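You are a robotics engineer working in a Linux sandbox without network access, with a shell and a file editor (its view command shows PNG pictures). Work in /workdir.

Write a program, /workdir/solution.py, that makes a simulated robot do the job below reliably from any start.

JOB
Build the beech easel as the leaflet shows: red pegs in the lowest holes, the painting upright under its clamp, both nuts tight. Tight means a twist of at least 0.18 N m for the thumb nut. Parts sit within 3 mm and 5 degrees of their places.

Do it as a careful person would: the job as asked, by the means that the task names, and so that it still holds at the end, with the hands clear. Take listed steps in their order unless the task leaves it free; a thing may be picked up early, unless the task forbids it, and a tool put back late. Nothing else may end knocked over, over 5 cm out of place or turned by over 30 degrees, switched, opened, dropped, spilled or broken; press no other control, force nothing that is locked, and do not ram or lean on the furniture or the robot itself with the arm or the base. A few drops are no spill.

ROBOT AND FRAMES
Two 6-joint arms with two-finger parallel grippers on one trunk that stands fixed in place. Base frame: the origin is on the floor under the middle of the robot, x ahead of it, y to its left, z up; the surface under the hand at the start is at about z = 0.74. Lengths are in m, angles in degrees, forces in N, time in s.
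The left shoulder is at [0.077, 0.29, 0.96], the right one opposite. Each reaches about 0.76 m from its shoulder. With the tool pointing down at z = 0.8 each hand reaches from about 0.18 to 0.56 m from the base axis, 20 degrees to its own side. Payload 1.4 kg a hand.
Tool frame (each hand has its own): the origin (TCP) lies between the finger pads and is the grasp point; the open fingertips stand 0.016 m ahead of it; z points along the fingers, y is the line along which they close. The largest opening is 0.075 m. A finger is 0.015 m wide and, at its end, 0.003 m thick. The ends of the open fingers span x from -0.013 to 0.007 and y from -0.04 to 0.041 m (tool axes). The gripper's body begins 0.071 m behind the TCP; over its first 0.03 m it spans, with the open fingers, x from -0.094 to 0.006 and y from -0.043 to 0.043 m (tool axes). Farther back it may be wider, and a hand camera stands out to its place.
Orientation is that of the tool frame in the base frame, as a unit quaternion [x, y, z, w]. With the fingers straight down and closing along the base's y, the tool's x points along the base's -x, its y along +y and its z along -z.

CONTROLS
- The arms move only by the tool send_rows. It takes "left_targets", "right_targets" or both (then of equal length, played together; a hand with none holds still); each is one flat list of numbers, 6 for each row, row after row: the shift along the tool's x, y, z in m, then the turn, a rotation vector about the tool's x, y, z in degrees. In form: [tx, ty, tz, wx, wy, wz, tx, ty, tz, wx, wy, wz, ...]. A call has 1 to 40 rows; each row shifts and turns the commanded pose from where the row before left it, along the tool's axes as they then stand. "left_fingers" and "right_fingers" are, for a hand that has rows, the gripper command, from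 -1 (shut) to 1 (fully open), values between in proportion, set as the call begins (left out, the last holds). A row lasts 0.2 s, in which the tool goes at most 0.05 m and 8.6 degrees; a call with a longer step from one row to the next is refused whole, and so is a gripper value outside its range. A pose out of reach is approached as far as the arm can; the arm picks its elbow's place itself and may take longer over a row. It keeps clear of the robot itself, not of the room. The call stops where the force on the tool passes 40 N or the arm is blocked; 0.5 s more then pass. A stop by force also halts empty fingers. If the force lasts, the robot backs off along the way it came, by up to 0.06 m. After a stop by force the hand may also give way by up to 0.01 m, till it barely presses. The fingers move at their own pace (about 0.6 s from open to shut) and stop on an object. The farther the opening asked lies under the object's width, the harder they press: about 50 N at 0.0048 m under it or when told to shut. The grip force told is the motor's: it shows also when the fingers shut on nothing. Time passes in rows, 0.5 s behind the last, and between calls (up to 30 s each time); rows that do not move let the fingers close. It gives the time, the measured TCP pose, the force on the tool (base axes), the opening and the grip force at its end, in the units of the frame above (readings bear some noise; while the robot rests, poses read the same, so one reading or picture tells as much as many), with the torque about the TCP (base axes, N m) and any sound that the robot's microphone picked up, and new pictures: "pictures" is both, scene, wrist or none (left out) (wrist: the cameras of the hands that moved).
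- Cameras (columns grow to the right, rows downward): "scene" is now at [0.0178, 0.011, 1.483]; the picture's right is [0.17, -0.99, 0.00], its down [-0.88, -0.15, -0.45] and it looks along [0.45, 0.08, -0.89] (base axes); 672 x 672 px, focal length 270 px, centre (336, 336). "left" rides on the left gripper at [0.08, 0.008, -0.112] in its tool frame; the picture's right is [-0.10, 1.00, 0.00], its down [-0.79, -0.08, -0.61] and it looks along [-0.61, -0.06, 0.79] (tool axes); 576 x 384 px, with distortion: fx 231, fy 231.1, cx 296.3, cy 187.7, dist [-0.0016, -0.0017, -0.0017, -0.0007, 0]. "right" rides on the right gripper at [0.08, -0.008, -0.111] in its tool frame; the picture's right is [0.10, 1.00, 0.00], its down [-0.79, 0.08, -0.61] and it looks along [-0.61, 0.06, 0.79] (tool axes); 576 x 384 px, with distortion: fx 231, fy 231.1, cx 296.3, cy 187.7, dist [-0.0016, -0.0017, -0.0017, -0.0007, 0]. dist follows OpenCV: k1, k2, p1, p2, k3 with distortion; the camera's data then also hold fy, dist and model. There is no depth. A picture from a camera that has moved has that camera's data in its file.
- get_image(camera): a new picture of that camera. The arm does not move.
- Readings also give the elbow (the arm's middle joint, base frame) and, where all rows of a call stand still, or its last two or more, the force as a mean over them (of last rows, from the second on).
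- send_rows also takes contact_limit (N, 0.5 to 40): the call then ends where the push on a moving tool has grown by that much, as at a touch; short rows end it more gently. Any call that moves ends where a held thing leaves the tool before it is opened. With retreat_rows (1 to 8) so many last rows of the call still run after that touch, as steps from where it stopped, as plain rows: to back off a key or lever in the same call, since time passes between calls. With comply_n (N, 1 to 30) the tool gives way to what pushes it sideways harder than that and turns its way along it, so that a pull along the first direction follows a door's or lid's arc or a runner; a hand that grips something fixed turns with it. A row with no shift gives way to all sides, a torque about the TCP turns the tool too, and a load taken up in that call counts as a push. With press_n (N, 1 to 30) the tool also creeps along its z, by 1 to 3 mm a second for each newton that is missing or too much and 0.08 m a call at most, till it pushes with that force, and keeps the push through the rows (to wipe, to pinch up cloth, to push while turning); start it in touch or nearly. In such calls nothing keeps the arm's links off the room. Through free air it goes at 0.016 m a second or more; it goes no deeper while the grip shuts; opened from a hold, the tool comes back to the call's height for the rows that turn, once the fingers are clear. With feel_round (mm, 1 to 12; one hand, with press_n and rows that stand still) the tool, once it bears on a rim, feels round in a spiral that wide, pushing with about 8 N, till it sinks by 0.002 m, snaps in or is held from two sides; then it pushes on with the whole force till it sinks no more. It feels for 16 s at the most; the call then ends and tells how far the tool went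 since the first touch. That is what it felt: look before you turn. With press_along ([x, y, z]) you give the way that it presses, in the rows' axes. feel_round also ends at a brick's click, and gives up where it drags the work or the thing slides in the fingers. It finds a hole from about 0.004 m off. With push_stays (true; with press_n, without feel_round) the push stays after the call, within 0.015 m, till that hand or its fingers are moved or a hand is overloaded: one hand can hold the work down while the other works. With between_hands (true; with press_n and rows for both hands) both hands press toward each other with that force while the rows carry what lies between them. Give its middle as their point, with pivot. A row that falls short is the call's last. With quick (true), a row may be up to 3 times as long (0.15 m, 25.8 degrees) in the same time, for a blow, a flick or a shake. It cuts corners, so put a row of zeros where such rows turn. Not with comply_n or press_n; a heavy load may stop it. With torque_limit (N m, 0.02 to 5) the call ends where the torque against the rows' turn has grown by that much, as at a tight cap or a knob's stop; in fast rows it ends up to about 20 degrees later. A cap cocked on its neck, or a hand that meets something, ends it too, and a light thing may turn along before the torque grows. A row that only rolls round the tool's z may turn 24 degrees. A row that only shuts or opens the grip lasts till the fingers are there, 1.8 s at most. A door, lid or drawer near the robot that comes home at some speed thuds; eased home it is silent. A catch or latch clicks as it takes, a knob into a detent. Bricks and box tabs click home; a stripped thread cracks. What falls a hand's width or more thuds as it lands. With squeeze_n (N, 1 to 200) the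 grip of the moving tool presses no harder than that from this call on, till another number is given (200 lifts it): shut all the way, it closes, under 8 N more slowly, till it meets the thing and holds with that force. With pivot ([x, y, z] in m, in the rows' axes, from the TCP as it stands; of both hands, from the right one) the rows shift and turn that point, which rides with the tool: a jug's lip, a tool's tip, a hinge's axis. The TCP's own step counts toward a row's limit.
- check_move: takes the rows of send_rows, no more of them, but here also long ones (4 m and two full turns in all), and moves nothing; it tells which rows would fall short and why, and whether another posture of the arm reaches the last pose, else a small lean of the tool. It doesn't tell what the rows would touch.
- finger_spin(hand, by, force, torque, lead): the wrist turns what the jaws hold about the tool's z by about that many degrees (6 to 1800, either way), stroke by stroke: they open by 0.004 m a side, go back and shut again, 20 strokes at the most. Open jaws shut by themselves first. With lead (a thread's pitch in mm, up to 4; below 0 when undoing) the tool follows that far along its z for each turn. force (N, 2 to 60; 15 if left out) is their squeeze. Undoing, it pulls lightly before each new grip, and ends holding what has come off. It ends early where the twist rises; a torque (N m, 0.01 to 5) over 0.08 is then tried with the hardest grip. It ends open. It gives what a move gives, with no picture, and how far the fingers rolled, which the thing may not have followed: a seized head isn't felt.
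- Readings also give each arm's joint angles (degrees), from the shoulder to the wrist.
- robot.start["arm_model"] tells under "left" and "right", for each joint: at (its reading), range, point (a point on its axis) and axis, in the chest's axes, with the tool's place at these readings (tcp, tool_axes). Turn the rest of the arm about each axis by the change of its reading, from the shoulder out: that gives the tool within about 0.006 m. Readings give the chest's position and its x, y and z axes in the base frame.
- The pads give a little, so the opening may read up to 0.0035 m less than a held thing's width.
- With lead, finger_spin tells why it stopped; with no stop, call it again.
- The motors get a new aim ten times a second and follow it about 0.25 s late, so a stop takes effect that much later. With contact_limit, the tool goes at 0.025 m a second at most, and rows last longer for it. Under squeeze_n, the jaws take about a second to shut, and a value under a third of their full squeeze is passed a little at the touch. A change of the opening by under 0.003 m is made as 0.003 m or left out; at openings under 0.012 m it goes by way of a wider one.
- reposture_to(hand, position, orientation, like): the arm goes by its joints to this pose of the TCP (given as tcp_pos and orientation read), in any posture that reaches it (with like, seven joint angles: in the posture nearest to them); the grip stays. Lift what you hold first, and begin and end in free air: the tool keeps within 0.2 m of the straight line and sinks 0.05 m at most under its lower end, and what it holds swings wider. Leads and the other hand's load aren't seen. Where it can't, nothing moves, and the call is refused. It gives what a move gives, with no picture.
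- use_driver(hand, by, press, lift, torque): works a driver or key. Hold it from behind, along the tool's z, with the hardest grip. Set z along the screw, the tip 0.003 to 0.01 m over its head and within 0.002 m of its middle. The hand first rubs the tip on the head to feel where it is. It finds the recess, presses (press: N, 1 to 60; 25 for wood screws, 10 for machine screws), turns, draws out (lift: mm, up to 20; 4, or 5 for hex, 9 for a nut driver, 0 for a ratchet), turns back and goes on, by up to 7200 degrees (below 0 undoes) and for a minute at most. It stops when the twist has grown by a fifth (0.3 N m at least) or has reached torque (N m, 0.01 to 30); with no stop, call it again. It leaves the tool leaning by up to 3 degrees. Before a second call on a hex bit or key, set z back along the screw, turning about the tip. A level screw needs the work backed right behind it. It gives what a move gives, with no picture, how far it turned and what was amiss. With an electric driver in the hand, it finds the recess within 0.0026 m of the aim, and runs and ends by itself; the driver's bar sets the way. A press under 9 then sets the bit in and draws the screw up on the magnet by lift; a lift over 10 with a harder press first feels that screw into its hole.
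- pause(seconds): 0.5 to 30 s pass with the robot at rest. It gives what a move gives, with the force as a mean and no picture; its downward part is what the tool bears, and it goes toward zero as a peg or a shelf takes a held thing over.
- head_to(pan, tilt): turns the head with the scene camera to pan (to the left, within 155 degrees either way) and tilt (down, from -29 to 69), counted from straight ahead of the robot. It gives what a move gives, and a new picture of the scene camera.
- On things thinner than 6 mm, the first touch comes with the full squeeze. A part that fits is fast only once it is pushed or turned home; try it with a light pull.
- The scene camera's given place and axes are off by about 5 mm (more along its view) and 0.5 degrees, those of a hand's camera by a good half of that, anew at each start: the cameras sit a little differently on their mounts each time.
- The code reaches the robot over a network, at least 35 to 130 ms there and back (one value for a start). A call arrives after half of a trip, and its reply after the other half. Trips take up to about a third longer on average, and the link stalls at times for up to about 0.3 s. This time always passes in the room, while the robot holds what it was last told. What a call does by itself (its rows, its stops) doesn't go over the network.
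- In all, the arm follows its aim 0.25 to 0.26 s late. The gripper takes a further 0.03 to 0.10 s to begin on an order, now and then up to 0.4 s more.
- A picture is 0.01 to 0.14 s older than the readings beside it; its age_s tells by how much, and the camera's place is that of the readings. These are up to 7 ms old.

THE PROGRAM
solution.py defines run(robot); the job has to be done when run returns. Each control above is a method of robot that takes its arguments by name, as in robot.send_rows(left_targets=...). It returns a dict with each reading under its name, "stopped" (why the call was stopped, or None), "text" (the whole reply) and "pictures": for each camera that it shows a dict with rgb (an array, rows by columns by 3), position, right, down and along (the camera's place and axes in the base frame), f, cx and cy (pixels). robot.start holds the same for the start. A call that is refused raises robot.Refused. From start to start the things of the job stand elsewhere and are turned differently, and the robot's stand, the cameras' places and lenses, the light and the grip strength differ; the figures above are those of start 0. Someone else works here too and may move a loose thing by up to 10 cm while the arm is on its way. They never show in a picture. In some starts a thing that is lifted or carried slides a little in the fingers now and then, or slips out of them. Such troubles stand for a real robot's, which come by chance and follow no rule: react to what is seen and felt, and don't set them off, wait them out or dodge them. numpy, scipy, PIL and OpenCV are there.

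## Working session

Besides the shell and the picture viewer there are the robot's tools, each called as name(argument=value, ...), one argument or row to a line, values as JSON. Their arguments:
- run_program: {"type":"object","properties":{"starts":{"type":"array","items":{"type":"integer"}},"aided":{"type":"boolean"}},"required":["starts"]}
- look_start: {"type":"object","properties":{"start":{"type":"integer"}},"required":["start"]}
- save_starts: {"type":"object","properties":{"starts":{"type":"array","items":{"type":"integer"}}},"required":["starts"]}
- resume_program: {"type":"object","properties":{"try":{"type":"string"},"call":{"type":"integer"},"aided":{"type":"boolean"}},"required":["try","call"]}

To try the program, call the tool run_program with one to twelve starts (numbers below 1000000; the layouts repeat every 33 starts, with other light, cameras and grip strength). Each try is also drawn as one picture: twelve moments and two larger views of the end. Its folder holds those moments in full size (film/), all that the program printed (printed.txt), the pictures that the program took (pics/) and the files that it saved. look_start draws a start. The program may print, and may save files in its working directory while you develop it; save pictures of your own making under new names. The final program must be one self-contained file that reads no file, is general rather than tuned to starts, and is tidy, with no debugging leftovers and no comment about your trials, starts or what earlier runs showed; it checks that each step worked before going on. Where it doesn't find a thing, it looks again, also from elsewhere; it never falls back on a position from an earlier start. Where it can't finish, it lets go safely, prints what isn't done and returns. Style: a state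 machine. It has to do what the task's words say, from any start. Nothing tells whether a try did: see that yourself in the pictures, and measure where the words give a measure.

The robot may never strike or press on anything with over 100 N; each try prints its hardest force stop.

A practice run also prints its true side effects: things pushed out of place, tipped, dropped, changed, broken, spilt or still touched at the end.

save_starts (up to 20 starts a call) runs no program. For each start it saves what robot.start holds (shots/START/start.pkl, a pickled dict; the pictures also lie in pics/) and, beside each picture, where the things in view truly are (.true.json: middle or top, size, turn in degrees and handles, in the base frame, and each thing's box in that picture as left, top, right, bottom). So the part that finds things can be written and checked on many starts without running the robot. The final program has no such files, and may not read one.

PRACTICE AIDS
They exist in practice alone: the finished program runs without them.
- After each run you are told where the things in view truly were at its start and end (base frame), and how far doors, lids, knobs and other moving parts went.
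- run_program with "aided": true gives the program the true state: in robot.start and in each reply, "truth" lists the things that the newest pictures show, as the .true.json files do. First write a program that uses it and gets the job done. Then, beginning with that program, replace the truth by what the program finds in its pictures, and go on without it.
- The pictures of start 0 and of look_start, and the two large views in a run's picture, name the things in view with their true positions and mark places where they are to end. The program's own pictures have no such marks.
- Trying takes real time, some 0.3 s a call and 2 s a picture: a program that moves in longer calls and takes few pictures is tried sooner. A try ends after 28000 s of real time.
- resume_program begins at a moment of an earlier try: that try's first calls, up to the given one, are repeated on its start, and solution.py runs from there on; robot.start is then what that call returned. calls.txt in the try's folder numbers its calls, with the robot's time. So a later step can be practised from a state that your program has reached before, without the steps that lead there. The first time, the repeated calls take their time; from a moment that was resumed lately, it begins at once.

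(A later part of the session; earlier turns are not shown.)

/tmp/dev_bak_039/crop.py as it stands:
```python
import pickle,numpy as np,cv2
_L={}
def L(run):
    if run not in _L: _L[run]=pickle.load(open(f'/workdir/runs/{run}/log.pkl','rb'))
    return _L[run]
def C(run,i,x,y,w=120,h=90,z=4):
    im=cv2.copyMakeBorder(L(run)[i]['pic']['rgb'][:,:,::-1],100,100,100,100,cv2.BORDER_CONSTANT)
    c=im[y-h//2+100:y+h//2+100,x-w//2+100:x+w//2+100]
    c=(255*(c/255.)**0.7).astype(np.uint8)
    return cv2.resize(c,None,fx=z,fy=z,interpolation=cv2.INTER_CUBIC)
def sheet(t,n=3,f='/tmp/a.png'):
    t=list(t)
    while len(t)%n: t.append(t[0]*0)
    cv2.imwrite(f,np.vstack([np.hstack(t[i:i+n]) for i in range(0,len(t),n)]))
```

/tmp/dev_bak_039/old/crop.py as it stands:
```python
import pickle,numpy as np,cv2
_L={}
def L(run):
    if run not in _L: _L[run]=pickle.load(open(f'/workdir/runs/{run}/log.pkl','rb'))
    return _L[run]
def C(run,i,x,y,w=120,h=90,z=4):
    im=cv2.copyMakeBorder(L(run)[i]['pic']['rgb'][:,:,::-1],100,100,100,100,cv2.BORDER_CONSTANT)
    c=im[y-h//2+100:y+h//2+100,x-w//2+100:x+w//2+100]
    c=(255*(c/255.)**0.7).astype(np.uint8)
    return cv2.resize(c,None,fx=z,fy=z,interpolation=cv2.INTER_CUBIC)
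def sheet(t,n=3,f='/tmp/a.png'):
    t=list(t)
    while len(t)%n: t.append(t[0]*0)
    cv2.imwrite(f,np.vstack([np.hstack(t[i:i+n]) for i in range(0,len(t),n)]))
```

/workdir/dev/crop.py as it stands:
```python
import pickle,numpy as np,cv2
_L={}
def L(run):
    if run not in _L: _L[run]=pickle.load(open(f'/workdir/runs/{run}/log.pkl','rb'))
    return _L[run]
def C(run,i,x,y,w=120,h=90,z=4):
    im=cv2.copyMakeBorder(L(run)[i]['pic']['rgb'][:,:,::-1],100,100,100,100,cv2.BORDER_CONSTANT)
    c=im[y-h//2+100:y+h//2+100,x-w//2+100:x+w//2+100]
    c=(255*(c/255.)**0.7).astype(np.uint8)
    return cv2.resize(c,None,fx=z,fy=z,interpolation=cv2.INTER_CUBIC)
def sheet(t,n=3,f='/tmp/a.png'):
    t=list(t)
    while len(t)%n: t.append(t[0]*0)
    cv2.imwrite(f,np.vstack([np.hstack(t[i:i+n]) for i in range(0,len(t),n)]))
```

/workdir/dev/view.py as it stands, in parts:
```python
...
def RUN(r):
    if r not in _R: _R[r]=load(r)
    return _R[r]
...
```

```bash
cd /workdir; cat dev/view.py; cd dev; python3 view.py 039_start5 546 548 565 566 598 599
```

```text
import os; os.environ['MODS']=' '.join(m for m in 'head kin shapes parts eye belief space world finder grasps routes planner arms builder dbg harness'.split() if os.path.exists(f'/workdir/dev/{m}.py'))
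from lib import *
from crop import sheet
import sys
_R={}
def RUN(r):
    if r not in _R: _R[r]=load(r)
    return _R[r]
def looked(r,n,k=0):
    n,cam,st,pic,truth=[l for l in RUN(r)['looks'] if l[0]==n][k]
    return thaw(st),cam,unpack(pic),truth
def mark(r,n): return thaw([v for k,v in RUN(r)['marks'].items() if k[0]==n][-1])
def show(r,n,z=2,box=None,k=0,raw=False):
    b,cam,pic,truth=looked(r,n,k); w=b.world; P=Picture(pic)
    if raw:
        x0,y0,x1,y1=box or (0,0,P.width,P.height)
        return cv2.resize((255*(P.rgb[y0:y1,x0:x1,::-1]/255)**0.8).astype(np.uint8),None,fx=z,fy=z,interpolation=cv2.INTER_CUBIC)
    w.look(P,cam); w.belief.covariance=w.belief.covariance*1e-6; f=w.fit(P,cam,[p for p in w.parts if p.found]); return overlay(f,z,box)
if __name__=='__main__':
    r=sys.argv[1]; raw='raw' in sys.argv; ns=[int(a) for a in sys.argv[2:] if a.isdigit()]
    zoom='zoom' in sys.argv
    sheet([show(r,n,*( (3,(180,60,420,260)) if zoom else (1.4 if len(ns)>1 else 2,None)),raw=raw) for n in ns],min(len(ns),2))
```

View /tmp/a.png

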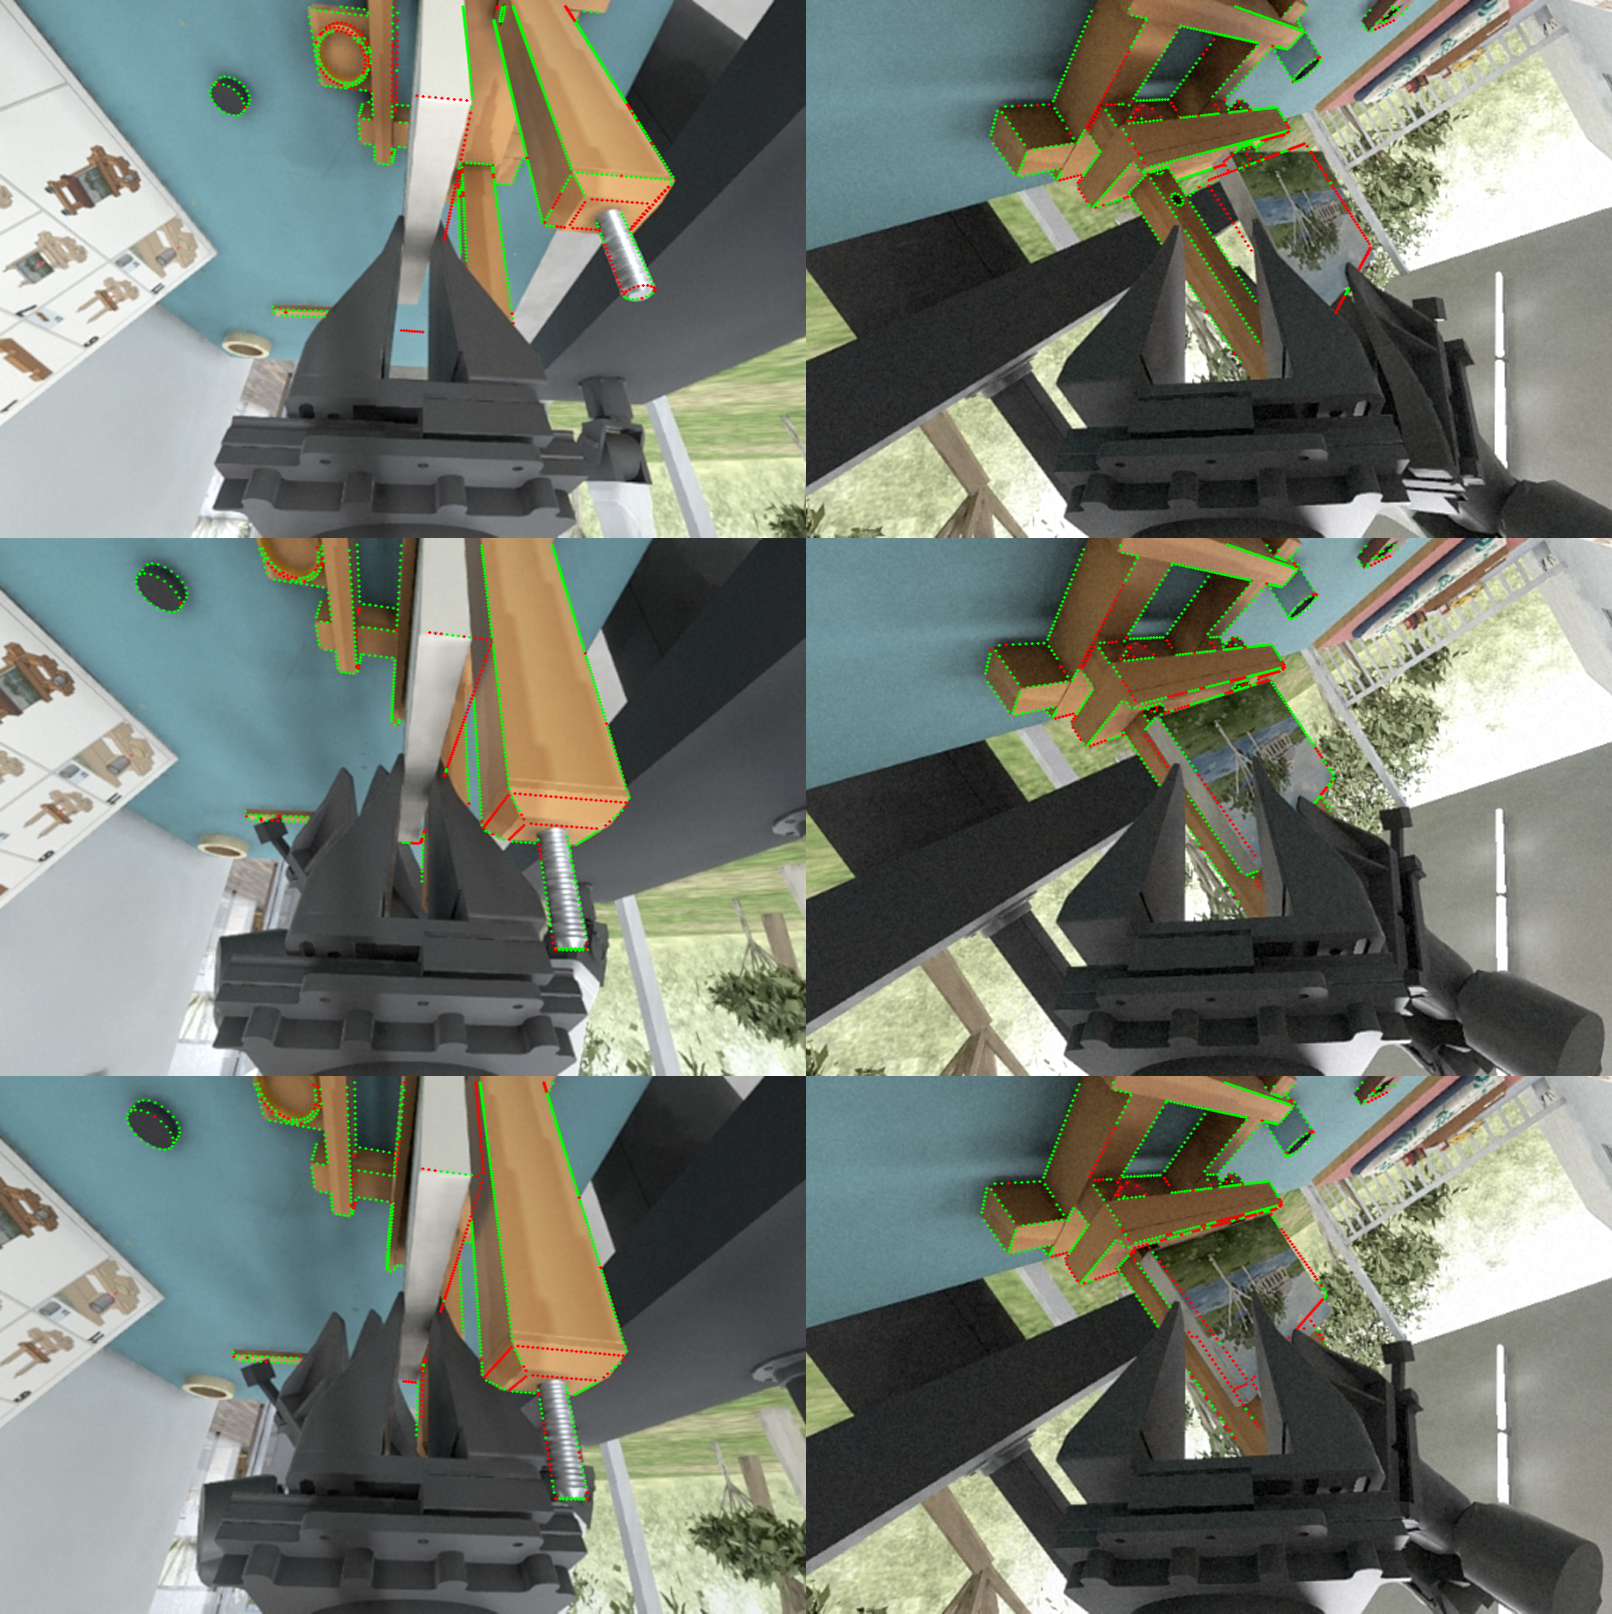

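```bash
cd /workdir/dev; cat world.py
```

```text
# ---------------------------------------------------------------- the world as believed

CELL = 0.0025
MAP = np.stack(np.broadcast_arrays(np.arange(0.1, 1.0, CELL)[:, None], np.arange(-0.8, 0.8, CELL), TABLE_Z), -1)


def read_pose(reply, hand):
    return at(reply[hand + '_tcp_pos'], Rotation.from_quat(reply[hand + '_orientation']).as_matrix())


def read_angles(reply, hand):
    """The six joint readings, with their rounding evened out by the read pose."""
    q = np.array(reply[hand + '_joint angles'])[[0, 1, 3, 4, 5, 6]]
    T, J = fk(hand, q), joint_twists(hand, q)
    J = np.vstack([T[:3, :3].T @ (J[:3] + np.cross(J[3:].T, T[:3, 3]).T), T[:3, :3].T @ J[3:]])
    weight = np.repeat([3.5, 0.9], 3)
    wanted = np.r_[twist(T, read_pose(reply, hand)) * weight, np.zeros(6)]
    return q + np.degrees(np.linalg.lstsq(np.vstack([J * weight[:, None], np.eye(6)]), wanted, rcond=None)[0])


class Part(Frame):
    """One part: loose on the table, in a hand or built in, once it has been found."""

    def __init__(self, belief, kind):
        super().__init__(belief)
        self.kind, self.found, self.seat, self.moves, self.upset = kind, False, None, 0, False

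    def lay(self, T, doubt):
        self.found, self.seat = True, None
        self.fix(None, T, doubt, apply(T, self.kind.shape.middle))

    def middle(self):
        return apply(self.pose(), self.kind.shape.middle)

    def play(self):
        """How far the part may be shifted unnoticed: in the fingers, on the table or in its seat."""
        if isinstance(self.parent, Tool):
            return spread((3, self.kind.give, 3), (self.kind.give, 5, self.kind.give))
        return spread(1.5, 2) if self.parent else on_table(5, 0 if self.kind.round else 3)

    def loose(self):
        return self.found and self.seat is None and self.parent is None

    def lose(self):
        """Notes that the part has got away, and may have tumbled."""
        self.lay(self.pose(), on_table(20, 20))
        self.found, self.upset = False, True


class World:
    def __init__(self, start):
        self.belief = Belief()
        self.tools = {hand: Tool(self.belief, hand, read_angles(start, hand)) for hand in HANDS}
        self.opening = {hand: start[hand + '_opening'] for hand in HANDS}
        self.cameras = {'scene': Frame(self.belief)}
        for hand in HANDS:
            mount = inv(read_pose(start, hand)) @ Picture(start['pictures'][hand]).read_pose
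            self.cameras[hand] = Frame(self.belief).fix(self.tools[hand], mount, spread(2.2, 0.3))
        self.parts = [Part(self.belief, kind) for kind in KINDS.values() for _ in kind.seats]
        self.sill = self.parts[0]
        self.furniture, self.support = Obstacles(), {}
        self.table = np.minimum(0.15 - np.abs(MAP[..., 0] - 0.48), 0.45 - np.abs(MAP[..., 1]))

    def table_room(self, points):
        """How far points lie within the edges of the table's free top."""
        cells = np.clip(np.rint((points - MAP[0, 0])[..., :2] / CELL), 0, np.subtract(self.table.shape, 1)).astype(int)
        return self.table[cells[..., 0], cells[..., 1]]

    def read(self, reply):
        for hand in HANDS:
            self.tools[hand].moved(read_angles(reply, hand))
            self.opening[hand] = reply[hand + '_opening']

    def aim_head(self, picture):
        self.cameras['scene'].fix(None, picture.read_pose, spread(5, 0.5))

    def jolt(self, drift):
        """Notes that the easel has been dragged by about so much, and that its joints may have given."""
        drift = drift * [1, 1, 0]
        self.sill.nominal, self.sill.pivot = at(drift) @ self.sill.nominal, self.sill.pivot + drift
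        self.sill.stir(on_table(2, 1.2))
        for part in self.parts[1:]:
            if part.seat is not None:
                self.belief.fade(part.slots, 0.7, 0.7 * part.kind.play)

    def swivel(self, point, degrees):
        """Notes that the easel may have turned by about so much round an upright axis through a point."""
        turn = np.zeros(len(self.belief.mean))
        turn[self.sill.slots] = np.r_[np.cross(UP, self.sill.pose()[:3, 3] - point), UP] * math.radians(degrees)
        self.belief.covariance = self.belief.covariance + np.outer(turn, turn)
        self.jolt(np.zeros(3))

    def free(self, part):
        """Whether a part lies by itself, so that someone may have moved it."""
        return part.loose() or part is self.sill and part.parent is None and all(p.seat is None for p in self.parts[1:])

    def held(self, hand):
        return next((part for part in self.parts if part.found and part.parent is self.tools[hand]), None)

    def scenery(self):
        things = [(TABLE, shift(z=TABLE_Z), None)]
        things += [(part.kind.shape, part.pose(), part) for part in self.parts if part.found]
        for hand, tool in self.tools.items():
            T, pad = tool.pose(), shift(y=self.opening[hand] / 2)
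            things += [(FINGER, T @ pad, tool), (FINGER, T @ MIRROR @ pad, tool), (PALM, T, None)]
        return things

    def fit(self, picture, camera, chosen, loosened=()):
        """Fits the chosen frames, allowing that some (frame, times its play) have been shifted."""
        covariance = self.belief.covariance
        for frame, scale in loosened:
            frame.stir(scale * frame.play())
        fit = Fit(picture, self.cameras[camera], self.scenery, chosen)
        self.belief.covariance = covariance
        return fit

    def look(self, picture, camera):
        """Learns from a picture; gives, for each part in view, the share of its edges that were found."""
        chosen = [part for part in self.parts if part.found]
        fit, loosened = self.fit(picture, camera, chosen), []
        if camera in HANDS and fit.total() < 0.65 * sum(fit.seen.values()):
            other = self.fit(picture, camera, chosen, [(self.tools[camera], 1)])
            if other.total() > 1.2 * fit.total() + 3:
                fit, loosened = other, [(self.tools[camera], 1)]
        edge_on = [part for part in chosen if part.kind.name == 'painting' and part.parent is self.cameras[camera].parent is not None]
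        for part, scale in itertools.product([part for part in chosen if part not in edge_on], (1, 3.5)):
            watched = scale == 1 and (part.parent and part.seat is None or part is self.sill)
            if fit.seen[part] > 8 and fit.support[part] < (0.93 if watched else 0.5 if scale == 1 or not part.loose() else 0):
                other = self.fit(picture, camera, chosen, loosened + [(part, scale)])
                gain = other.total() - fit.total() - 0.5 * max(other.surprise() - fit.surprise(), 0)
                if gain > 2 + 0.04 * scale * fit.seen[part] and other.support[part] > 0.4:
                    fit, loosened = other, loosened + [(part, scale)]
        support = {part: fit.support[part] for part in chosen if fit.seen[part] > 8}
        if min(support.values(), default=1) < 0.25:
            fit = self.fit(picture, camera, [part for part in chosen if support.get(part, 1) >= 0.25], loosened)
        fit.accept()
        self.support = support
        return support
```

```bash
cd /workdir/dev; cat eye.py belief.py
```

```text
# ---------------------------------------------------------------- pictures

LUMA = np.float32([0.3, 0.55, 0.15])


class Picture:
    """One camera picture with its lens."""

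    def __init__(self, data):
        self.rgb = np.ascontiguousarray(data['rgb'][:, :, :3]).astype(np.float32)
        self.height, self.width = self.rgb.shape[:2]
        self.f = np.array([data['f'], data.get('fy', data['f'])])
        self.centre = np.array([data['cx'], data['cy']]) - 0.5
        self.dist = np.array(data.get('dist', np.zeros(5)), float)
        axes = Rotation.from_matrix(np.c_[data['right'], data['down'], data['along']]).as_matrix()
        self.read_pose = at(data['position'], axes)
        self.dark = 0.06 * float(self.rgb.mean()) + 2.0

    def project(self, points):
        """Pixels of points given in the camera's frame."""
        p = points[..., :2] / np.maximum(points[..., 2:], 1e-3)
        x, y = p[..., 0], p[..., 1]
        r2 = np.minimum(x * x + y * y, 4.0)
        k1, k2, p1, p2, k3 = self.dist
        radial = 1 + r2 * (k1 + r2 * (k2 + r2 * k3))
        return np.stack([x * radial + 2 * p1 * x * y + p2 * (r2 + 2 * x * x),
                         y * radial + 2 * p2 * x * y + p1 * (r2 + 2 * y * y)], -1) * self.f + self.centre

    def inside(self, pixels, border=3):
        return ((pixels >= border) & (pixels <= [self.width - 1 - border, self.height - 1 - border])).all(-1)

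    def sample(self, pixels, image=None):
        if not pixels.size:
            return np.zeros(pixels.shape[:-1] + (3,), np.float32)
        pixels = pixels.astype(np.float32)
        return cv2.remap(self.rgb if image is None else image, pixels[..., 0], pixels[..., 1], cv2.INTER_LINEAR,
                         borderMode=cv2.BORDER_REPLICATE)

    def tones(self, rgb):
        """Warmth (red against blue) and brightness, both as logarithms."""
        rgb = np.maximum(rgb, 0) + self.dark
        return np.log(rgb[..., 0] / rgb[..., 2]), np.log(rgb @ LUMA)


def cast(things, eye, rays):
    """First meeting of rays with things (shape, pose): distance, normal, surface and the thing's number."""
    n = len(rays)
    distance, normal = np.full(n, np.inf), np.tile(UP, (n, 1))
    surface, owner = np.zeros(n, int), np.full(n, -1)
    for k, (shape, T) in enumerate(things):
        origin, local = T[:3, :3].T @ (eye - T[:3, 3]), rays @ T[:3, :3]
        with np.errstate(divide='ignore', invalid='ignore'):
            a, b = (shape.lo - 1e-5 - origin) / local, (shape.hi + 1e-5 - origin) / local
        enter, leave = np.minimum(a, b).max(1), np.maximum(a, b).min(1)
        near = np.nonzero((enter <= leave) & (leave > 0) & (enter < distance))[0]
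        if len(near):
            d, nrm, s = shape.cast(origin, local[near])
            first = d < distance[near]
            hit = near[first]
            distance[hit], normal[hit], surface[hit], owner[hit] = d[first], nrm[first] @ T[:3, :3].T, s[first], k
    return distance, normal, surface, owner


class Edges:
    """The edge points of some things that a picture should show, and the steps in colour found across each."""

    def __init__(self, picture, camera, things, wanted, spacing=4.0):
        self.picture, self.camera = picture, camera
        eye, f = camera[:3, 3], picture.f[0]
        rows = [np.zeros((0, 11))]
        for k in wanted:
            shape, T = things[k]
            if not shape.lines and not shape.circles:
                continue
            local_eye = apply(inv(T), eye)
            away = max(np.linalg.norm(local_eye - np.clip(local_eye, shape.lo, shape.hi)), 0.06)
            p, t, e = shape.outline(local_eye, spacing * away / f)
            rows.append(np.c_[apply(T, p), t @ T[:3, :3].T, p, e + 1000 * k, np.full(len(p), k)])
        rows = np.vstack(rows)
        seen = apply(inv(camera), rows[:, :3])
        rows = rows[(seen[:, 2] > 0.02) & picture.inside(picture.project(seen), 4)]
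        ray = rows[:, :3] - eye
        away = np.linalg.norm(ray, axis=1)
        across = np.cross(ray, rows[:, 3:6]) / away[:, None]
        broad = np.linalg.norm(across, axis=1)
        across = unit(across)
        depth = ray @ camera[:3, 2]
        aside = across * (1.5 * depth / f)[:, None]
        met = cast(things, eye, unit(np.vstack([ray, ray - aside, ray + aside])))
        distance, normal, surface, owner = [m.reshape(3, len(rows), *m.shape[1:]) for m in met]
        front = (owner[1:] != rows[:, 10]) & (distance[1:] < away - 0.004)
        warmth, light = WARMTH[surface[1:]], BRIGHTNESS[surface[1:]] + 0.5 * (normal[1:, :, 2] - 1)
        alike = (surface[1] == surface[2]) & ((normal[1] * normal[2]).sum(1) > 0.93)
        keep = ((distance[0] > away - 0.0006) & (broad > 0.25) & ~front.any(0) & ~alike
                & (owner[1:] == rows[:, 10]).any(0))
        rows, self.warmth, self.light = rows[keep], warmth[:, keep], light[:, keep]
        self.point, self.local = rows[:, :3], rows[:, 6:9]
        with np.errstate(invalid='ignore'):
            bold = (np.abs(np.diff(self.warmth, axis=0)) > 0.7) | (np.abs(np.diff(self.light, axis=0)) > 0.7)
        self.plain = np.where(bold[0], 1.0, 0.35)
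        self.edge, self.thing = rows[:, 9].astype(int), rows[:, 10].astype(int)
        self.pixel = self.pixels(self.point)
        along = unit(self.pixels(self.point + 1e-4 * rows[:, 3:6]) - self.pixel)
        self.normal = along[:, ::-1] * [1, -1]
        self.gain = np.stack([((self.pixels(self.point + 1e-5 * e) - self.pixel) * self.normal).sum(1) / 1e-5
                              for e in np.eye(3)], 1)
        side = np.sign((self.gain * across[keep]).sum(1))[:, None]
        self.normal, self.gain = self.normal * side, self.gain * side

    def pixels(self, points):
        return self.picture.project(apply(inv(self.camera), points))

    def search(self, reach):
        """Scores the colour steps within reach pixels of each point against the step expected there."""
        t = np.arange(-2 * int(reach) - 6, 2 * int(reach) + 7) / 2.0
        line = self.pixel[:, None] + t[:, None] * self.normal[:, None]
        along = (self.normal[:, ::-1] * [1, -1])[:, None]
        rgb = sum(self.picture.sample(line + s * along) for s in (-1.2, 0.0, 1.2)) / 3
        slope = (rgb[:, 6:-4] - rgb[:, 4:-6]) + 0.7 * (rgb[:, 7:-3] - rgb[:, 3:-7])
        slope = np.linalg.norm(slope + 0.7 * slope.mean(-1, keepdims=True), axis=-1)
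        a, b, c = slope[:, :-2], slope[:, 1:-1], slope[:, 2:]
        peak = (b > a) & (b >= c) & self.picture.inside(line[:, 6:-6], 2)
        place = t[6:-6] + 0.25 * (a - c) / np.minimum(a - 2 * b + c, -1e-6)
        before = self.picture.tones((rgb[:, 1:-11] + rgb[:, 2:-10] + rgb[:, 3:-9]) / 3)
        after = self.picture.tones((rgb[:, 9:-3] + rgb[:, 10:-2] + rgb[:, 11:-1]) / 3)
        warmer, brighter = after[0] - before[0], after[1] - before[1]
        want_warmer, want_brighter = [(v[1] - v[0])[:, None] for v in (self.warmth, self.light)]
        with np.errstate(invalid='ignore', divide='ignore'):
            by_colour = np.clip(warmer / want_warmer * 2.2 - 0.2, 0, 1)
            by_light = np.where(np.abs(want_brighter) > 0.22, np.clip(brighter * np.sign(want_brighter) / 0.2 - 0.2, 0, 1),
                                0.6 * np.clip(np.hypot(brighter, 0.5 * warmer) / 0.2 - 0.3, 0, 1))
            score = np.where(np.abs(want_warmer) > 0.7, by_colour, by_light)
            for tone, want in zip((before[0], after[0]), self.warmth):
                score = score * np.nan_to_num(np.clip((0.95 - np.abs(tone - want[:, None])) / 0.35, 0, 1), nan=1.0)
        strongest = maximum_filter1d(b, 9, axis=1)
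        score = np.where(peak, score * np.clip(2.5 * b / (strongest + 1e-6) - 1.25, 0, 1), 0.0)
        best = np.argsort(-score, axis=1)[:, :min(8, 2 + int(reach) // 3)]
        self.score, self.place = np.take_along_axis(score, best, 1), np.take_along_axis(place, best, 1)
        self.place = np.where(self.score > 0, self.place, 0.0)
        return self

    def match(self, moved, width):
        """For points moved by so many pixels: where their edges lie, and how sure that is (0 to 1)."""
        like = self.score * np.exp(-0.5 * ((self.place - moved[:, None]) / width) ** 2)
        sharp = like ** 3
        sure = like.max(1)
        return (sharp * self.place).sum(1) / (sharp.sum(1) + 1e-30), sure


# ---------------------------------------------------------------- what is known, and how well
# One Kalman filter holds the errors of the joint readings, the cameras' mounts and the parts' poses.

def spread(shift_mm, turn_degrees):
    return np.r_[np.ones(3) * shift_mm * MM, np.radians(np.ones(3) * turn_degrees)]


def on_table(shift_mm, turn_degrees):
    return spread((shift_mm, shift_mm, 0.05), (0.05, 0.05, turn_degrees))


class Belief:
    def __init__(self):
        self.mean, self.covariance = np.zeros(0), np.zeros((0, 0))

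    def grow(self, n):
        self.mean, self.covariance = np.pad(self.mean, (0, n)), np.pad(self.covariance, (0, n))
        return np.arange(len(self.mean) - n, len(self.mean))

    def fade(self, slots, keep, noise):
        """Keeps a share of what is known of some numbers and adds noise to them."""
        scale = np.ones(len(self.mean))
        scale[slots] = keep
        self.mean = self.mean * scale
        self.covariance = self.covariance * np.outer(scale, scale)
        self.covariance[slots, slots] += np.square(noise)

    def root(self):
        values, vectors = np.linalg.eigh(self.covariance)
        return vectors * np.sqrt(np.maximum(values, 0))


class Frame:
    """A pose within a parent frame (or in the base frame), uncertain by a twist about a pivot."""

    def __init__(self, belief):
        self.belief, self.slots = belief, belief.grow(6)
        self.parent, self.nominal, self.pivot, self.spread = None, SAME, np.zeros(3), np.zeros(6)

    def fix(self, parent, nominal, doubt, pivot=None):
        self.parent, self.nominal, self.spread = parent, nominal, doubt
        self.pivot = nominal[:3, 3] if pivot is None else pivot
        self.belief.fade(self.slots, 0, doubt)
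        return self

    def stir(self, doubt):
        self.belief.fade(self.slots, 1, doubt)

    def local(self):
        return about(self.pivot, twisted(self.belief.mean[self.slots])) @ self.nominal

    def pose(self):
        return self.parent.pose() @ self.local() if self.parent else self.local()

    def jacobian(self):
        """How each number of the state moves this frame, as twists about the base's origin."""
        J = self.parent.jacobian() if self.parent else np.zeros((6, len(self.belief.mean)))
        T = self.parent.pose() if self.parent else SAME
        axes, pivot = T[:3, :3], apply(T, self.pivot + self.belief.mean[self.slots[:3]])
        J[:, self.slots] = np.block([[axes, np.cross(pivot, axes.T).T], [np.zeros((3, 3)), axes]])
        return J


class Tool:
    """A hand's true frame: its joint readings are off by a steady part and by one that changes as it moves."""
    STEADY = np.radians([1.7, 1.8, 1.8, 1.8, 1.8, 1.8])
    CHANGING = np.radians([0.25, 0.25, 0.3, 0.35, 0.35, 0.4])

    def __init__(self, belief, hand, readings):
        self.belief, self.hand, self.readings = belief, hand, readings
        self.steady, self.changing = belief.grow(6), belief.grow(6)
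        belief.fade(self.steady, 0, self.STEADY)
        belief.fade(self.changing, 0, self.CHANGING)

    def moved(self, readings):
        keep = math.exp(-max(norm(readings - self.readings) - 0.1, 0) / 25)
        self.belief.fade(self.changing, keep, self.CHANGING * math.sqrt(1 - keep * keep))
        self.readings = readings

    def play(self):
        return 0.6 * self.STEADY

    def stir(self, doubt):
        self.belief.fade(self.steady, 1, doubt)

    def offset(self):
        return np.degrees(self.belief.mean[self.steady] + self.belief.mean[self.changing])

    def angles(self):
        return self.readings + self.offset()

    def pose(self):
        return fk(self.hand, self.angles())

    def jacobian(self):
        J = np.zeros((6, len(self.belief.mean)))
        J[:, self.steady] = J[:, self.changing] = joint_twists(self.hand, self.angles())
        return J


class Fit:
    """Moves the state so that the edges of some things fall on the edges in a picture.

    The scenery is a function that gives all things as (shape, pose, frame); the chosen frames are fitted.
    """

    def __init__(self, picture, camera, scenery, chosen):
        self.picture, self.camera, self.scenery, self.chosen = picture, camera, scenery, chosen
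        self.belief = belief = camera.belief
        prior, root = belief.mean, belief.root()
        self.step, self.information, doubt = np.zeros(len(prior)), np.eye(len(prior)), None
        for _ in range(6):
            edges, rows = self.edges(7.0 if doubt is None or doubt > 3 else 4.0)
            if len(rows) < 5:
                break
            rows = rows @ root
            now = float(np.percentile(norm(rows), 85))
            doubt = now if doubt is None else min(now, doubt)
            moved = self.improve(edges, rows, doubt, doubt / now)
            belief.mean = prior + root @ self.step
            if doubt < 1.0 and moved < 0.6:
                break
            doubt = max(doubt / 3, min(moved / 4, doubt * 0.9))
        self.mean, self.covariance = belief.mean, root @ np.linalg.solve(self.information, root.T)
        self.seen, self.support = self.judge()
        belief.mean = prior

    def edges(self, spacing):
        things = self.scenery()
        wanted = [k for k, thing in enumerate(things) if thing[2] in self.chosen]
        edges = Edges(self.picture, self.camera.pose(), [thing[:2] for thing in things], wanted, spacing)
        self.owners = [thing[2] for thing in things]
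        rows, own = np.zeros((len(edges.point), len(self.belief.mean))), self.camera.jacobian()
        for k in np.unique(edges.thing):
            its = edges.thing == k
            gain = edges.gain[its]
            rows[its] = np.c_[gain, np.cross(edges.point[its], gain)] @ (things[k][2].jacobian() - own)
        return edges, rows

    def improve(self, edges, rows, doubt, share):
        """One round: a sampled search where the doubt (pixels) is large, then weighted least squares."""
        reach, width = int(np.clip(3 * doubt + 3, 4, 48)), float(np.clip(doubt / 3, 0.9, 5.0))
        edges.search(reach)
        change = self.sample(edges, rows, reach, width, share) if doubt > 1.5 else np.zeros(len(self.step))
        _, edge, count = np.unique(edges.edge, return_inverse=True, return_counts=True)
        bias = 0.15 ** 2 + (0.12 * MM * norm(edges.gain)) ** 2
        for width in (width * 1.3, width, width, width):
            found, sure = edges.match(rows @ change, width)
            weight = sure / ((0.45 * width) ** 2 + count[edge] * (bias + (0.25 * (width - 0.9)) ** 2))
            self.information = np.eye(len(change)) + (rows.T * weight) @ rows
            change = np.linalg.solve(self.information, (rows.T * weight) @ found - self.step)
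        self.step = self.step + change
        return float(np.percentile(np.abs(rows @ change), 90))

    def sample(self, edges, rows, reach, width, share):
        values, vectors = np.linalg.eigh(rows.T @ rows / len(rows))
        modes = vectors[:, -int(np.clip((np.sqrt(np.abs(values)) * share > 0.25 * width).sum(), 1, 6)):]
        moves = (rows @ modes)[::len(rows) // 500 + 1].astype(np.float32)
        grid = np.arange(-2 * reach, 2 * reach + 1) / 2
        like = (edges.score[..., None] * np.exp(-0.5 * ((edges.place[..., None] - grid) / width) ** 2)).max(1)
        like = like[::len(rows) // 500 + 1]
        random = np.random.default_rng(0)
        mean, covariance = np.zeros(modes.shape[1]), np.eye(modes.shape[1]) * share ** 2 * 1.3
        for _ in range(4):
            tried = np.vstack([mean, random.multivariate_normal(mean, covariance, 700)]).astype(np.float32)
            index = np.clip(np.rint(2 * tried @ moves.T).astype(int) + 2 * reach, 0, 4 * reach)
            score = like[np.arange(len(like)), index].mean(1) - 0.004 * ((tried + self.step @ modes) ** 2).sum(1)
            best = tried[np.argsort(-score)[:20]]
            mean, covariance = best[0], np.atleast_2d(np.cov(best.T)) * 1.2 + 1e-9 * np.eye(len(mean))
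        return modes @ mean

    def judge(self):
        """For each chosen frame: how many edge points should show, and what share of them does."""
        edges, _ = self.edges(4.0)
        sure = edges.search(3).match(np.zeros(len(edges.point)), 1.0)[1]
        seen, support = {}, {}
        for frame in self.chosen:
            its = np.isin(edges.thing, [k for k, owner in enumerate(self.owners) if owner is frame])
            seen[frame] = float(edges.plain[its].sum())
            support[frame] = float(sure[its] @ edges.plain[its] / (seen[frame] + 1e-9))
        self.final = edges
        return seen, support

    def total(self):
        return sum(self.support[frame] * self.seen[frame] for frame in self.chosen)

    def surprise(self):
        return float(self.step @ self.step)

    def accept(self):
        self.belief.mean, self.belief.covariance = self.mean, self.covariance
```

```bash
cd /workdir/dev; cat finder.py
```

```text
# ---------------------------------------------------------------- finding things on the table
# A surface's looks are its red, green and blue as shares of the table's, on top faces and on sides.

LOOKS_OF = {'table': [(1, 1, 1), (1, 1, 1)], 'unknown': [(1.5, 0.9, 0.65), (1.5, 1.1, 1.0)],
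            'beech': [(2.05, 1.05, 0.63), (1.1, 0.58, 0.35)], 'walnut': [(1.3, 0.62, 0.47), (0.6, 0.31, 0.25)],
            'red': [(1.7, 0.52, 0.42), (1.3, 0.42, 0.34)], 'black': [(0.58, 0.42, 0.41), (0.3, 0.26, 0.26)],
            'hole': [(0.6, 0.3, 0.15), (0.6, 0.3, 0.15)], 'brass': [(1.4, 0.7, 0.28), (1.2, 0.6, 0.25)],
            'steel': [(1.15, 0.89, 0.88), (0.68, 0.68, 0.68)], 'canvas': [(2.3, 1.66, 1.52), (1.65, 1.24, 1.12)],
            'meadow': [(0.9, 0.8, 0.45), (0.7, 0.62, 0.36)], 'trees': [(1.8, 1.45, 1.35), (1.4, 1.13, 1.05)],
            'sky': [(2.3, 1.75, 1.7), (1.8, 1.38, 1.33)]}
MARGIN = 14
TO_TINT = np.float32([[0.25, 0.5, 0.25], [1.0, 0, -1.0], [1.2, -2.4, 1.2]]).T
TINTS = (np.float32([LOOKS_OF[name] for name in SURFACES]) - 1) @ TO_TINT


def ways_up(kind):
    """The axes that may point up when a part lies on the table, the usual one first."""
    size = kind.shape.hi - kind.shape.lo
    axes = [tuple(np.eye(3)[k] * s + 0.0) for k in (2, 0, 1) for s in (1, -1) if size[k] < (0.03 if kind.name == 'cup' else 0.105) or k == 0 and kind.round]
    kept = [upward_axis(kind.rest)]
    for up in axes:
        if (np.abs(kind.spins[:, :3, :3] @ up - np.array(kept)[:, None]).max(-1) > 0.01).all():
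            kept.append(up)
    return kept


@functools.cache
def probes_of(name, up):
    """Points on the top faces of a lying part, their surfaces, and points on the table around it."""
    kind, T = KINDS[name], resting(KINDS[name], up)
    line = np.arange(-kind.shape.radius - 0.008, kind.shape.radius + 0.008, MM)
    floor = np.stack(np.broadcast_arrays(line[:, None], line, TABLE_Z), -1)
    eye = np.array([0, 0, 20.0])
    distance, _, surface, owner = cast([(kind.shape, T)], eye, unit(floor.reshape(-1, 3) - eye))
    inside = (owner == 0).reshape(floor.shape[:2]).astype(np.uint8)
    within, beyond = [cv2.distanceTransform(mask, cv2.DIST_L2, 5).ravel() for mask in (inside, 1 - inside)]
    random = np.random.default_rng(0)
    top, around = [random.permutation(np.nonzero(mask)[0])[:count]
                   for mask, count in ((within > 2, 64), (np.abs(beyond - 5) < 1, 40))]
    points = floor.reshape(-1, 3).copy()
    points[top, 2] = eye[2] - distance[top]
    return points[top], surface[top], points[around]


def distance_to(mask):
    return cv2.distanceTransform(np.uint8(mask == 0), cv2.DIST_L2, 5) * CELL


def hull_of(mask):
    filled = np.zeros(mask.shape, np.uint8)
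    return (cv2.fillConvexPoly(filled, cv2.convexHull(cv2.findNonZero(np.uint8(mask))), 1) if mask.any() else filled) > 0


class TopView:
    """A picture laid flat on the table's plane; what known things hide is left out."""

    def __init__(self, picture, camera, things, balls, table):
        self.eye = eye = camera[:3, 3]
        self.rays = unit(MAP - eye)
        seen = apply(inv(camera), MAP)
        pixels = picture.project(seen)
        self.in_view = picture.inside(pixels) & (seen[..., 2] > 0.3 * norm(seen))
        hidden = np.zeros(MAP.shape[:2], np.uint8)
        for shape, T in things:
            window, _, _, covered = self.render(shape, T)
            hidden[window] |= covered
        for ball in balls[balls[:, 2] < eye[2] - 0.1]:
            radius = (ball[3] + 0.02) * (eye[2] - TABLE_Z) / (eye[2] - ball[2]) / CELL
            cv2.circle(hidden, tuple(int(v) for v in self.cells(ball[:3])[::-1]), int(radius), 1, -1)
        self.visible = self.in_view & (cv2.dilate(hidden, np.ones((3, 3))) == 0)
        rgb = picture.sample(pixels) + picture.dark
        hue = np.log(rgb[..., :1] / rgb[..., 1:]).sum(-1)
        known = self.visible & (table > 0.01)
        usual = np.percentile(hue[known], 35) if known.any() else 0.0
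        self.bare = self.visible & (np.abs(hue - usual) < 0.25)
        weighted = cv2.resize(np.dstack([rgb, np.ones_like(hue)]) * self.bare[..., None], None, None, 0.125, 0.125, cv2.INTER_AREA)
        weighted = cv2.resize(cv2.GaussianBlur(weighted, (0, 0), 3) + 0.01 * weighted.mean((0, 1)) + 1e-9, hue.shape[::-1])
        self.tint = cv2.GaussianBlur((rgb * weighted[..., 3:] / weighted[..., :3] - 1) @ TO_TINT, (0, 0), 0.8)
        self.visible &= (distance_to(hull_of(distance_to(~self.bare) > 0.015)) < 0.015) | (table > 0.01)
        self.padded = np.pad(np.dstack([self.tint, np.ones_like(hue)]) * self.visible[..., None], [(MARGIN, MARGIN)] * 2 + [(0, 0)])
        self.focal, self.likeness = picture.f[0], {}
        self.near_table = self.visible & (distance_to(distance_to(self.bare) > 0.1) > 0.1)

    def cells(self, points):
        """Where points appear on the map."""
        scale = (self.eye[2] - TABLE_Z) / np.maximum(self.eye[2] - points[..., 2:], 0.01)
        return (self.eye[:2] + (points[..., :2] - self.eye[:2]) * scale - MAP[0, 0, :2]) / CELL

    def render(self, shape, T):
        """The window of the map around a thing, and in it: its surfaces, its sides, and its outline filled."""
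        cells = self.cells(apply(T, corners(np.c_[shape.lo, shape.hi].ravel())))
        low, high = [np.clip(v, 0, MAP.shape[:2]).astype(int) for v in (cells.min(0) - 4, cells.max(0) + 5)]
        window = slice(low[0], high[0]), slice(low[1], high[1])
        rays = self.rays[window]
        _, normal, surface, owner = cast([(shape, T)], self.eye, rays.reshape(-1, 3))
        return window, *[a.reshape(rays.shape[:2]) for a in (surface, normal[:, 2] < 0.7, owner == 0)]

    def like(self, surface):
        """How much each cell looks like the top of a surface; where it is hidden, nothing speaks for or against."""
        if surface not in self.likeness:
            least = [0.3, 0.1, 0.1] if TINTS[surface, 0].any() else [0.5, 0.25, 0.25]
            width = np.maximum(0.4 * norm(TINTS[surface, 0]), np.float32(least))
            like = np.exp(-0.5 * np.square((self.tint - TINTS[surface, 0]) / width).sum(-1))
            self.likeness[surface] = np.where(self.visible, like, np.float32(0.35))
        return self.likeness[surface]

    def score(self, probes, places, count=None):
        """A quick rating of places (x, y, turn in rad) by the first so many probes."""
        def lookup(surface, points):
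            cos, sin = np.cos(places[:, 2:]), np.sin(places[:, 2:])
            x, y, z = np.float32(points.T)
            scale = np.float32((self.eye[2] - TABLE_Z) / (self.eye[2] - z) / CELL)
            eye, origin = np.float32(self.eye), np.float32((self.eye - MAP[0, 0]) / CELL)
            return cv2.remap(self.like(surface), (places[:, 1:2] - eye[1] + sin * x + cos * y) * scale + origin[1],
                             (places[:, :1] - eye[0] + cos * x - sin * y) * scale + origin[0], cv2.INTER_LINEAR)

        top, surfaces, around = [p[:count] for p in probes]
        raised = around + UP * (probes[0][:, 2].max() - TABLE_Z)
        inside = sum(lookup(s, top[surfaces == s]).sum(1) for s in np.unique(surfaces)) / len(top)
        return inside * (0.4 + 0.6 * np.maximum(*[lookup(SURFACE_ID['table'], p) for p in (around, raised)]).mean(1))

    def proposals(self, kind, up):
        """The likeliest poses of a part that lies with some axis up."""
        probes = top, surfaces, _ = probes_of(kind.name, up)
        surface, size = np.bincount(surfaces).argmax(), norm(top[:, :2]).max()
        turns = np.zeros(1) if kind.round and up[2] else steps(0, 2 * math.pi, 0.005 / size)[1:]
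        cells = MAP[::2, ::2][((self.like(surface) > 0.3) & self.near_table)[::2, ::2]]
        random = np.random.default_rng(0)
        cells, places = random.permutation(cells)[:4000], []
        for anchor in top[surfaces == surface][:2]:
            spot = self.eye + (cells - self.eye) * (self.eye[2] - anchor[2]) / (self.eye[2] - TABLE_Z)
            middle = spot[:, None, :2] - apply(rz(np.degrees(turns)), anchor)[:, :2]
            places.append(np.dstack([middle, np.broadcast_to(turns, middle.shape[:2])]).reshape(-1, 3))
        places = np.float32(np.vstack(places))
        for count, kept in ((6, 20000), (None, 3000)) if len(places) else ():
            scores = np.concatenate([self.score(probes, some, count) for some in np.array_split(places, len(places) // 20000 + 1)])
            places = places[np.argsort(-scores)[:kept]]
        poses = []
        while len(places) and len(poses) < 20:
            best = places[0]
            places = places[(norm(places[:, :2] - best[:2]) > max(0.6 * size, 0.02)) | (np.abs(np.cos(places[:, 2] - best[2])) < 0.8)]
            for width in (0.003, 0.0015, 0.0007):
                tried = np.float32(np.vstack([best, best + random.normal(0, width, (80, 3)) * [1, 1, (len(turns) > 1) / size]]))
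                best = tried[self.score(probes, tried).argmax()]
            for turn in (0, 180)[:len(turns)]:
                poses.append(self.centred(kind, shift(*best[:2]) @ rz(math.degrees(best[2]) + turn) @ resting(kind, up)))
        return poses

    def paint(self, kind, T):
        """The window around a part, its outline filled, and the tints that it should give there."""
        window, surface, side, covered = self.render(kind.shape, T)
        tints = TINTS[surface, side.astype(int)] * covered[..., None]
        blur = math.hypot(0.8, 0.5 * norm(T[:3, 3] - self.eye) / self.focal / CELL)
        return window, covered, cv2.GaussianBlur(tints, (0, 0), blur) if covered.any() else tints

    def centred(self, kind, T):
        """The pose shifted on the table to where the part explains most."""
        window, covered, wanted = self.paint(kind, T)
        if not covered.any():
            return T
        wide = tuple(slice(w.start, w.stop + 2 * MARGIN) for w in window)
        gain = cv2.matchTemplate(self.padded[wide], np.dstack([2 * wanted, -0.7 * np.square(wanted).sum(-1)]), cv2.TM_CCORR)
        gain = cv2.resize(gain, None, None, 5, 5, cv2.INTER_CUBIC)
        move = ((np.array(np.unravel_index(gain.argmax(), gain.shape)) - 2) / 5 - MARGIN) * CELL
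        return shift(*move * (self.eye[2] - T[2, 3] - 0.01) / (self.eye[2] - TABLE_Z)) @ T

    def rate(self, kind, T):
        """How much of the picture a part at a pose explains, that as a share of its due, and its share in sight."""
        window, covered, wanted = self.paint(kind, T)
        visible = self.visible[window]
        if (covered & visible).sum() < 10:
            return 0.0, 0.0, 0.0
        near = visible & (cv2.dilate(np.uint8(covered), np.ones((3, 3))) > 0)
        weight = [0.35 if kind.shape.surface == 'steel' else 1, 1, 1]
        tint, wanted = self.tint[window][near] * weight, wanted[near] * weight
        rest = np.square(tint - wanted).sum()
        return np.square(tint).sum() - rest, 1 - rest / np.square(wanted).sum(), visible[covered].mean()

    def turned_round(self, kind, T):
        """Whether a part explains the picture better when it lies in the same place the other way round."""
        turned = about(apply(T, kind.shape.middle), rz(180)) @ T
        if gap(turned, T @ kind.spins)[1].min() < 10:
            return False
        turned = self.centred(kind, turned)
        return self.cover(kind, turned)[self.cover(kind, T)].mean() > 0.6 and self.rate(kind, turned)[0] > 1.02 * self.rate(kind, T)[0]

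    def cover(self, kind, T):
        window, _, _, covered = self.render(kind.shape, T)
        mask = np.zeros(MAP.shape[:2], bool)
        mask[window] = covered
        return mask


class Finder:
    """Finds the parts, the table's free top and the other things on it."""
    LIKELY = {'beech': 0.84, 'walnut': 0.8, 'red': 0.7, 'black': 0.86, 'canvas': 0.7, 'steel': 0.5}

    def __init__(self, world):
        self.world = world

    def view(self, picture, camera, without=()):
        world = self.world
        things = [(shape, T) for shape, T, frame in world.scenery()[1:] if frame not in without] + [(PLATE, SAME)]
        balls = [whole_arm(hand, world.tools[hand].angles()) for hand in HANDS if hand != camera]
        return TopView(picture, world.cameras[camera].pose(), things, np.vstack(balls), world.table)

    def check(self, picture, camera, parts, strict=False):
        """Counts as lost those of some loose parts whose places are in sight and do not show them."""
        view = self.view(picture, camera, parts)
        for part in parts:
            gain, quality, in_sight = view.rate(part.kind, part.pose())
            if in_sight > 0.5 and unit(view.eye - part.middle())[2] > 0.55:
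                least = self.LIKELY[part.kind.shape.surface] - (0.05 if strict else 0.35)
                part.found = gain > 0 and quality > least or self.world.support.get(part, 0) > 0.65
                part.found &= not (strict and view.turned_round(part.kind, part.pose()))

    def lost(self):
        return [part for part in self.world.parts if not part.found]

    def find(self, picture, camera):
        """Gives the lost parts the places that explain the picture best; tells whether any was found."""
        lost, view, options = self.lost(), self.view(picture, camera), []
        for kind in dict.fromkeys(part.kind for part in lost):
            upset = any(part.upset for part in lost if part.kind is kind)
            for k, up in enumerate(ways_up(kind)[:None if upset else 1]):
                for T in view.proposals(kind, up):
                    gain, quality, in_sight = view.rate(kind, T)
                    if quality > self.LIKELY[kind.shape.surface] and in_sight > 0.55 and self.possible(kind, T):
                        options.append((gain * quality ** 4 * (1 - 0.05 * (k > 0)), quality, kind, T))
        taken = np.zeros(MAP.shape[:2], bool)
        for _, quality, kind, T in sorted(options, key=lambda option: -option[0]):
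            part, cover = next(part for part in lost if part.kind is kind), view.cover(kind, T)
            if taken[cover].mean() < 0.3 and not part.found:
                taken |= cover
                part.lay(T, on_table(2.5, 0 if kind.round and abs(T[2, 2]) > 0.9 else 0.15 / kind.shape.radius))
                part.quality = quality
        return taken.any()

    def possible(self, kind, T):
        """Whether a part can lie at a pose: not far off, and not within the other things on the table."""
        middle = apply(T, kind.shape.middle)
        return middle[0] < 0.78 and self.world.furniture.clearance(np.r_[middle, 0][None, None])[0] > 0

    def map_table(self, picture):
        """Takes the table's bare top as free room, and what else stands on it as obstacles."""
        world = self.world
        view = self.view(picture, 'scene', world.parts)
        free = view.bare.copy()
        for part in world.parts:
            if part.found:
                free |= cv2.dilate(view.cover(part.kind, part.pose()).astype(np.uint8), np.ones((5, 5))) > 0
        free = cv2.morphologyEx(free.astype(np.uint8), cv2.MORPH_OPEN, np.ones((3, 3)))
        labels = cv2.connectedComponents(free)[1]
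        free = (labels == np.bincount(labels[world.table > 0], minlength=2)[1:].argmax() + 1).astype(np.uint8)
        free = cv2.morphologyEx(free, cv2.MORPH_CLOSE, np.ones((7, 7)))
        world.table = distance_to(free == 0) - distance_to(free)
        others = cv2.morphologyEx(((free == 0) & hull_of(free) & view.visible).astype(np.uint8), cv2.MORPH_OPEN, np.ones((9, 9)))
        if self.lost():
            _, labels, sizes, _ = cv2.connectedComponentsWithStats(others)
            others &= sizes[labels, cv2.CC_STAT_AREA] > 0.02 / CELL ** 2
        world.furniture = Obstacles()
        for column in range(0, MAP.shape[1], 20):
            rows = np.nonzero(others[:, column:column + 20].any(1))[0]
            if len(rows):
                self.add_obstacle(view, free[:, column:column + 20].all(1), rows[0], column)

    def add_obstacle(self, view, free, row, column):
        """A stepped block from where a thing stands, as high as the strip of the table that it hides allows."""
        (near, right, _), behind = MAP[row, column], np.nonzero(free[row:])[0]
        depth = behind[0] * CELL if len(behind) else 0.4
        height = min((view.eye[2] - TABLE_Z) * depth / (near + depth - view.eye[0]), 0.28)
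        boxes = [[(near + k * 0.035, near + min(depth, 0.25)), (right, right + 20 * CELL), (0, min(0.095 * (k + 1), height))]
                 for k in range(math.ceil(height / 0.095))]
        self.world.furniture.add(shift(z=TABLE_Z), np.array(boxes))
```

```bash
cd /workdir; sed -n '/^#525 /,/^#546 /p' runs/039_start5/out.txt | cut -c1-200; cd dev; python3 - <<'E'
from view import *
print([ (l[0],l[1]) for l in RUN('039_start5')['looks'] if 524<l[0]<547])
E
```

```text
#525 1335s approach painting left seat None
  look#526 pain:0.97 err [ 1.5  2.4 -0.3] sill [1. 1. 0.]
  look#527 pain:0.90 err [ 1.5  2.4 -0.3] sill [1. 1. 0.]
#527 1343s take painting left seat None
  settle 0.6 [ 0.2 -0.5  0.2  0.1 -0.1  0. ]
  look#530 pain:0.40 err [5.5 0.7 2. ] sill [0. 1. 0.]
#530 1350s lay painting left seat None
  look#531 pain:0.38 err [0.1 4.  2.2] sill [0. 1. 0.]
#532 1360s release painting left seat None
  look#535 pain:0.76 err [ 0.8  1.7 -0.3] sill [0. 1. 0.]
#535 1364s choose 
#536 1370s approach painting right seat 0
  look#538 pain:0.93 err [ 0.1  1.4 -0.3] sill [0. 1. 0.]
  look#539 pain:0.81 err [-0.1  1.4 -0.3] sill [0. 1. 0.]
#539 1383s take painting right seat 0
  settle 2.1 2.1 2.1 0.6 [-0.4  0.1  0.2  0.3 -0.  -0.1]
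  look#545 pain:0.50 err [10.5  4.   6.3] sill [0. 1. 0.]
#545 1395s offer painting right seat 0
  look#546 pain:0.67 err [12.3  2.6  1.7] sill [1. 1. 0.]
#546 1402s look_on painting right seat 0
[(526, 'left'), (527, 'left'), (530, 'left'), (531, 'left'), (535, 'left'), (538, 'right'), (539, 'right'), (545, 'right'), (546, 'right')]
```

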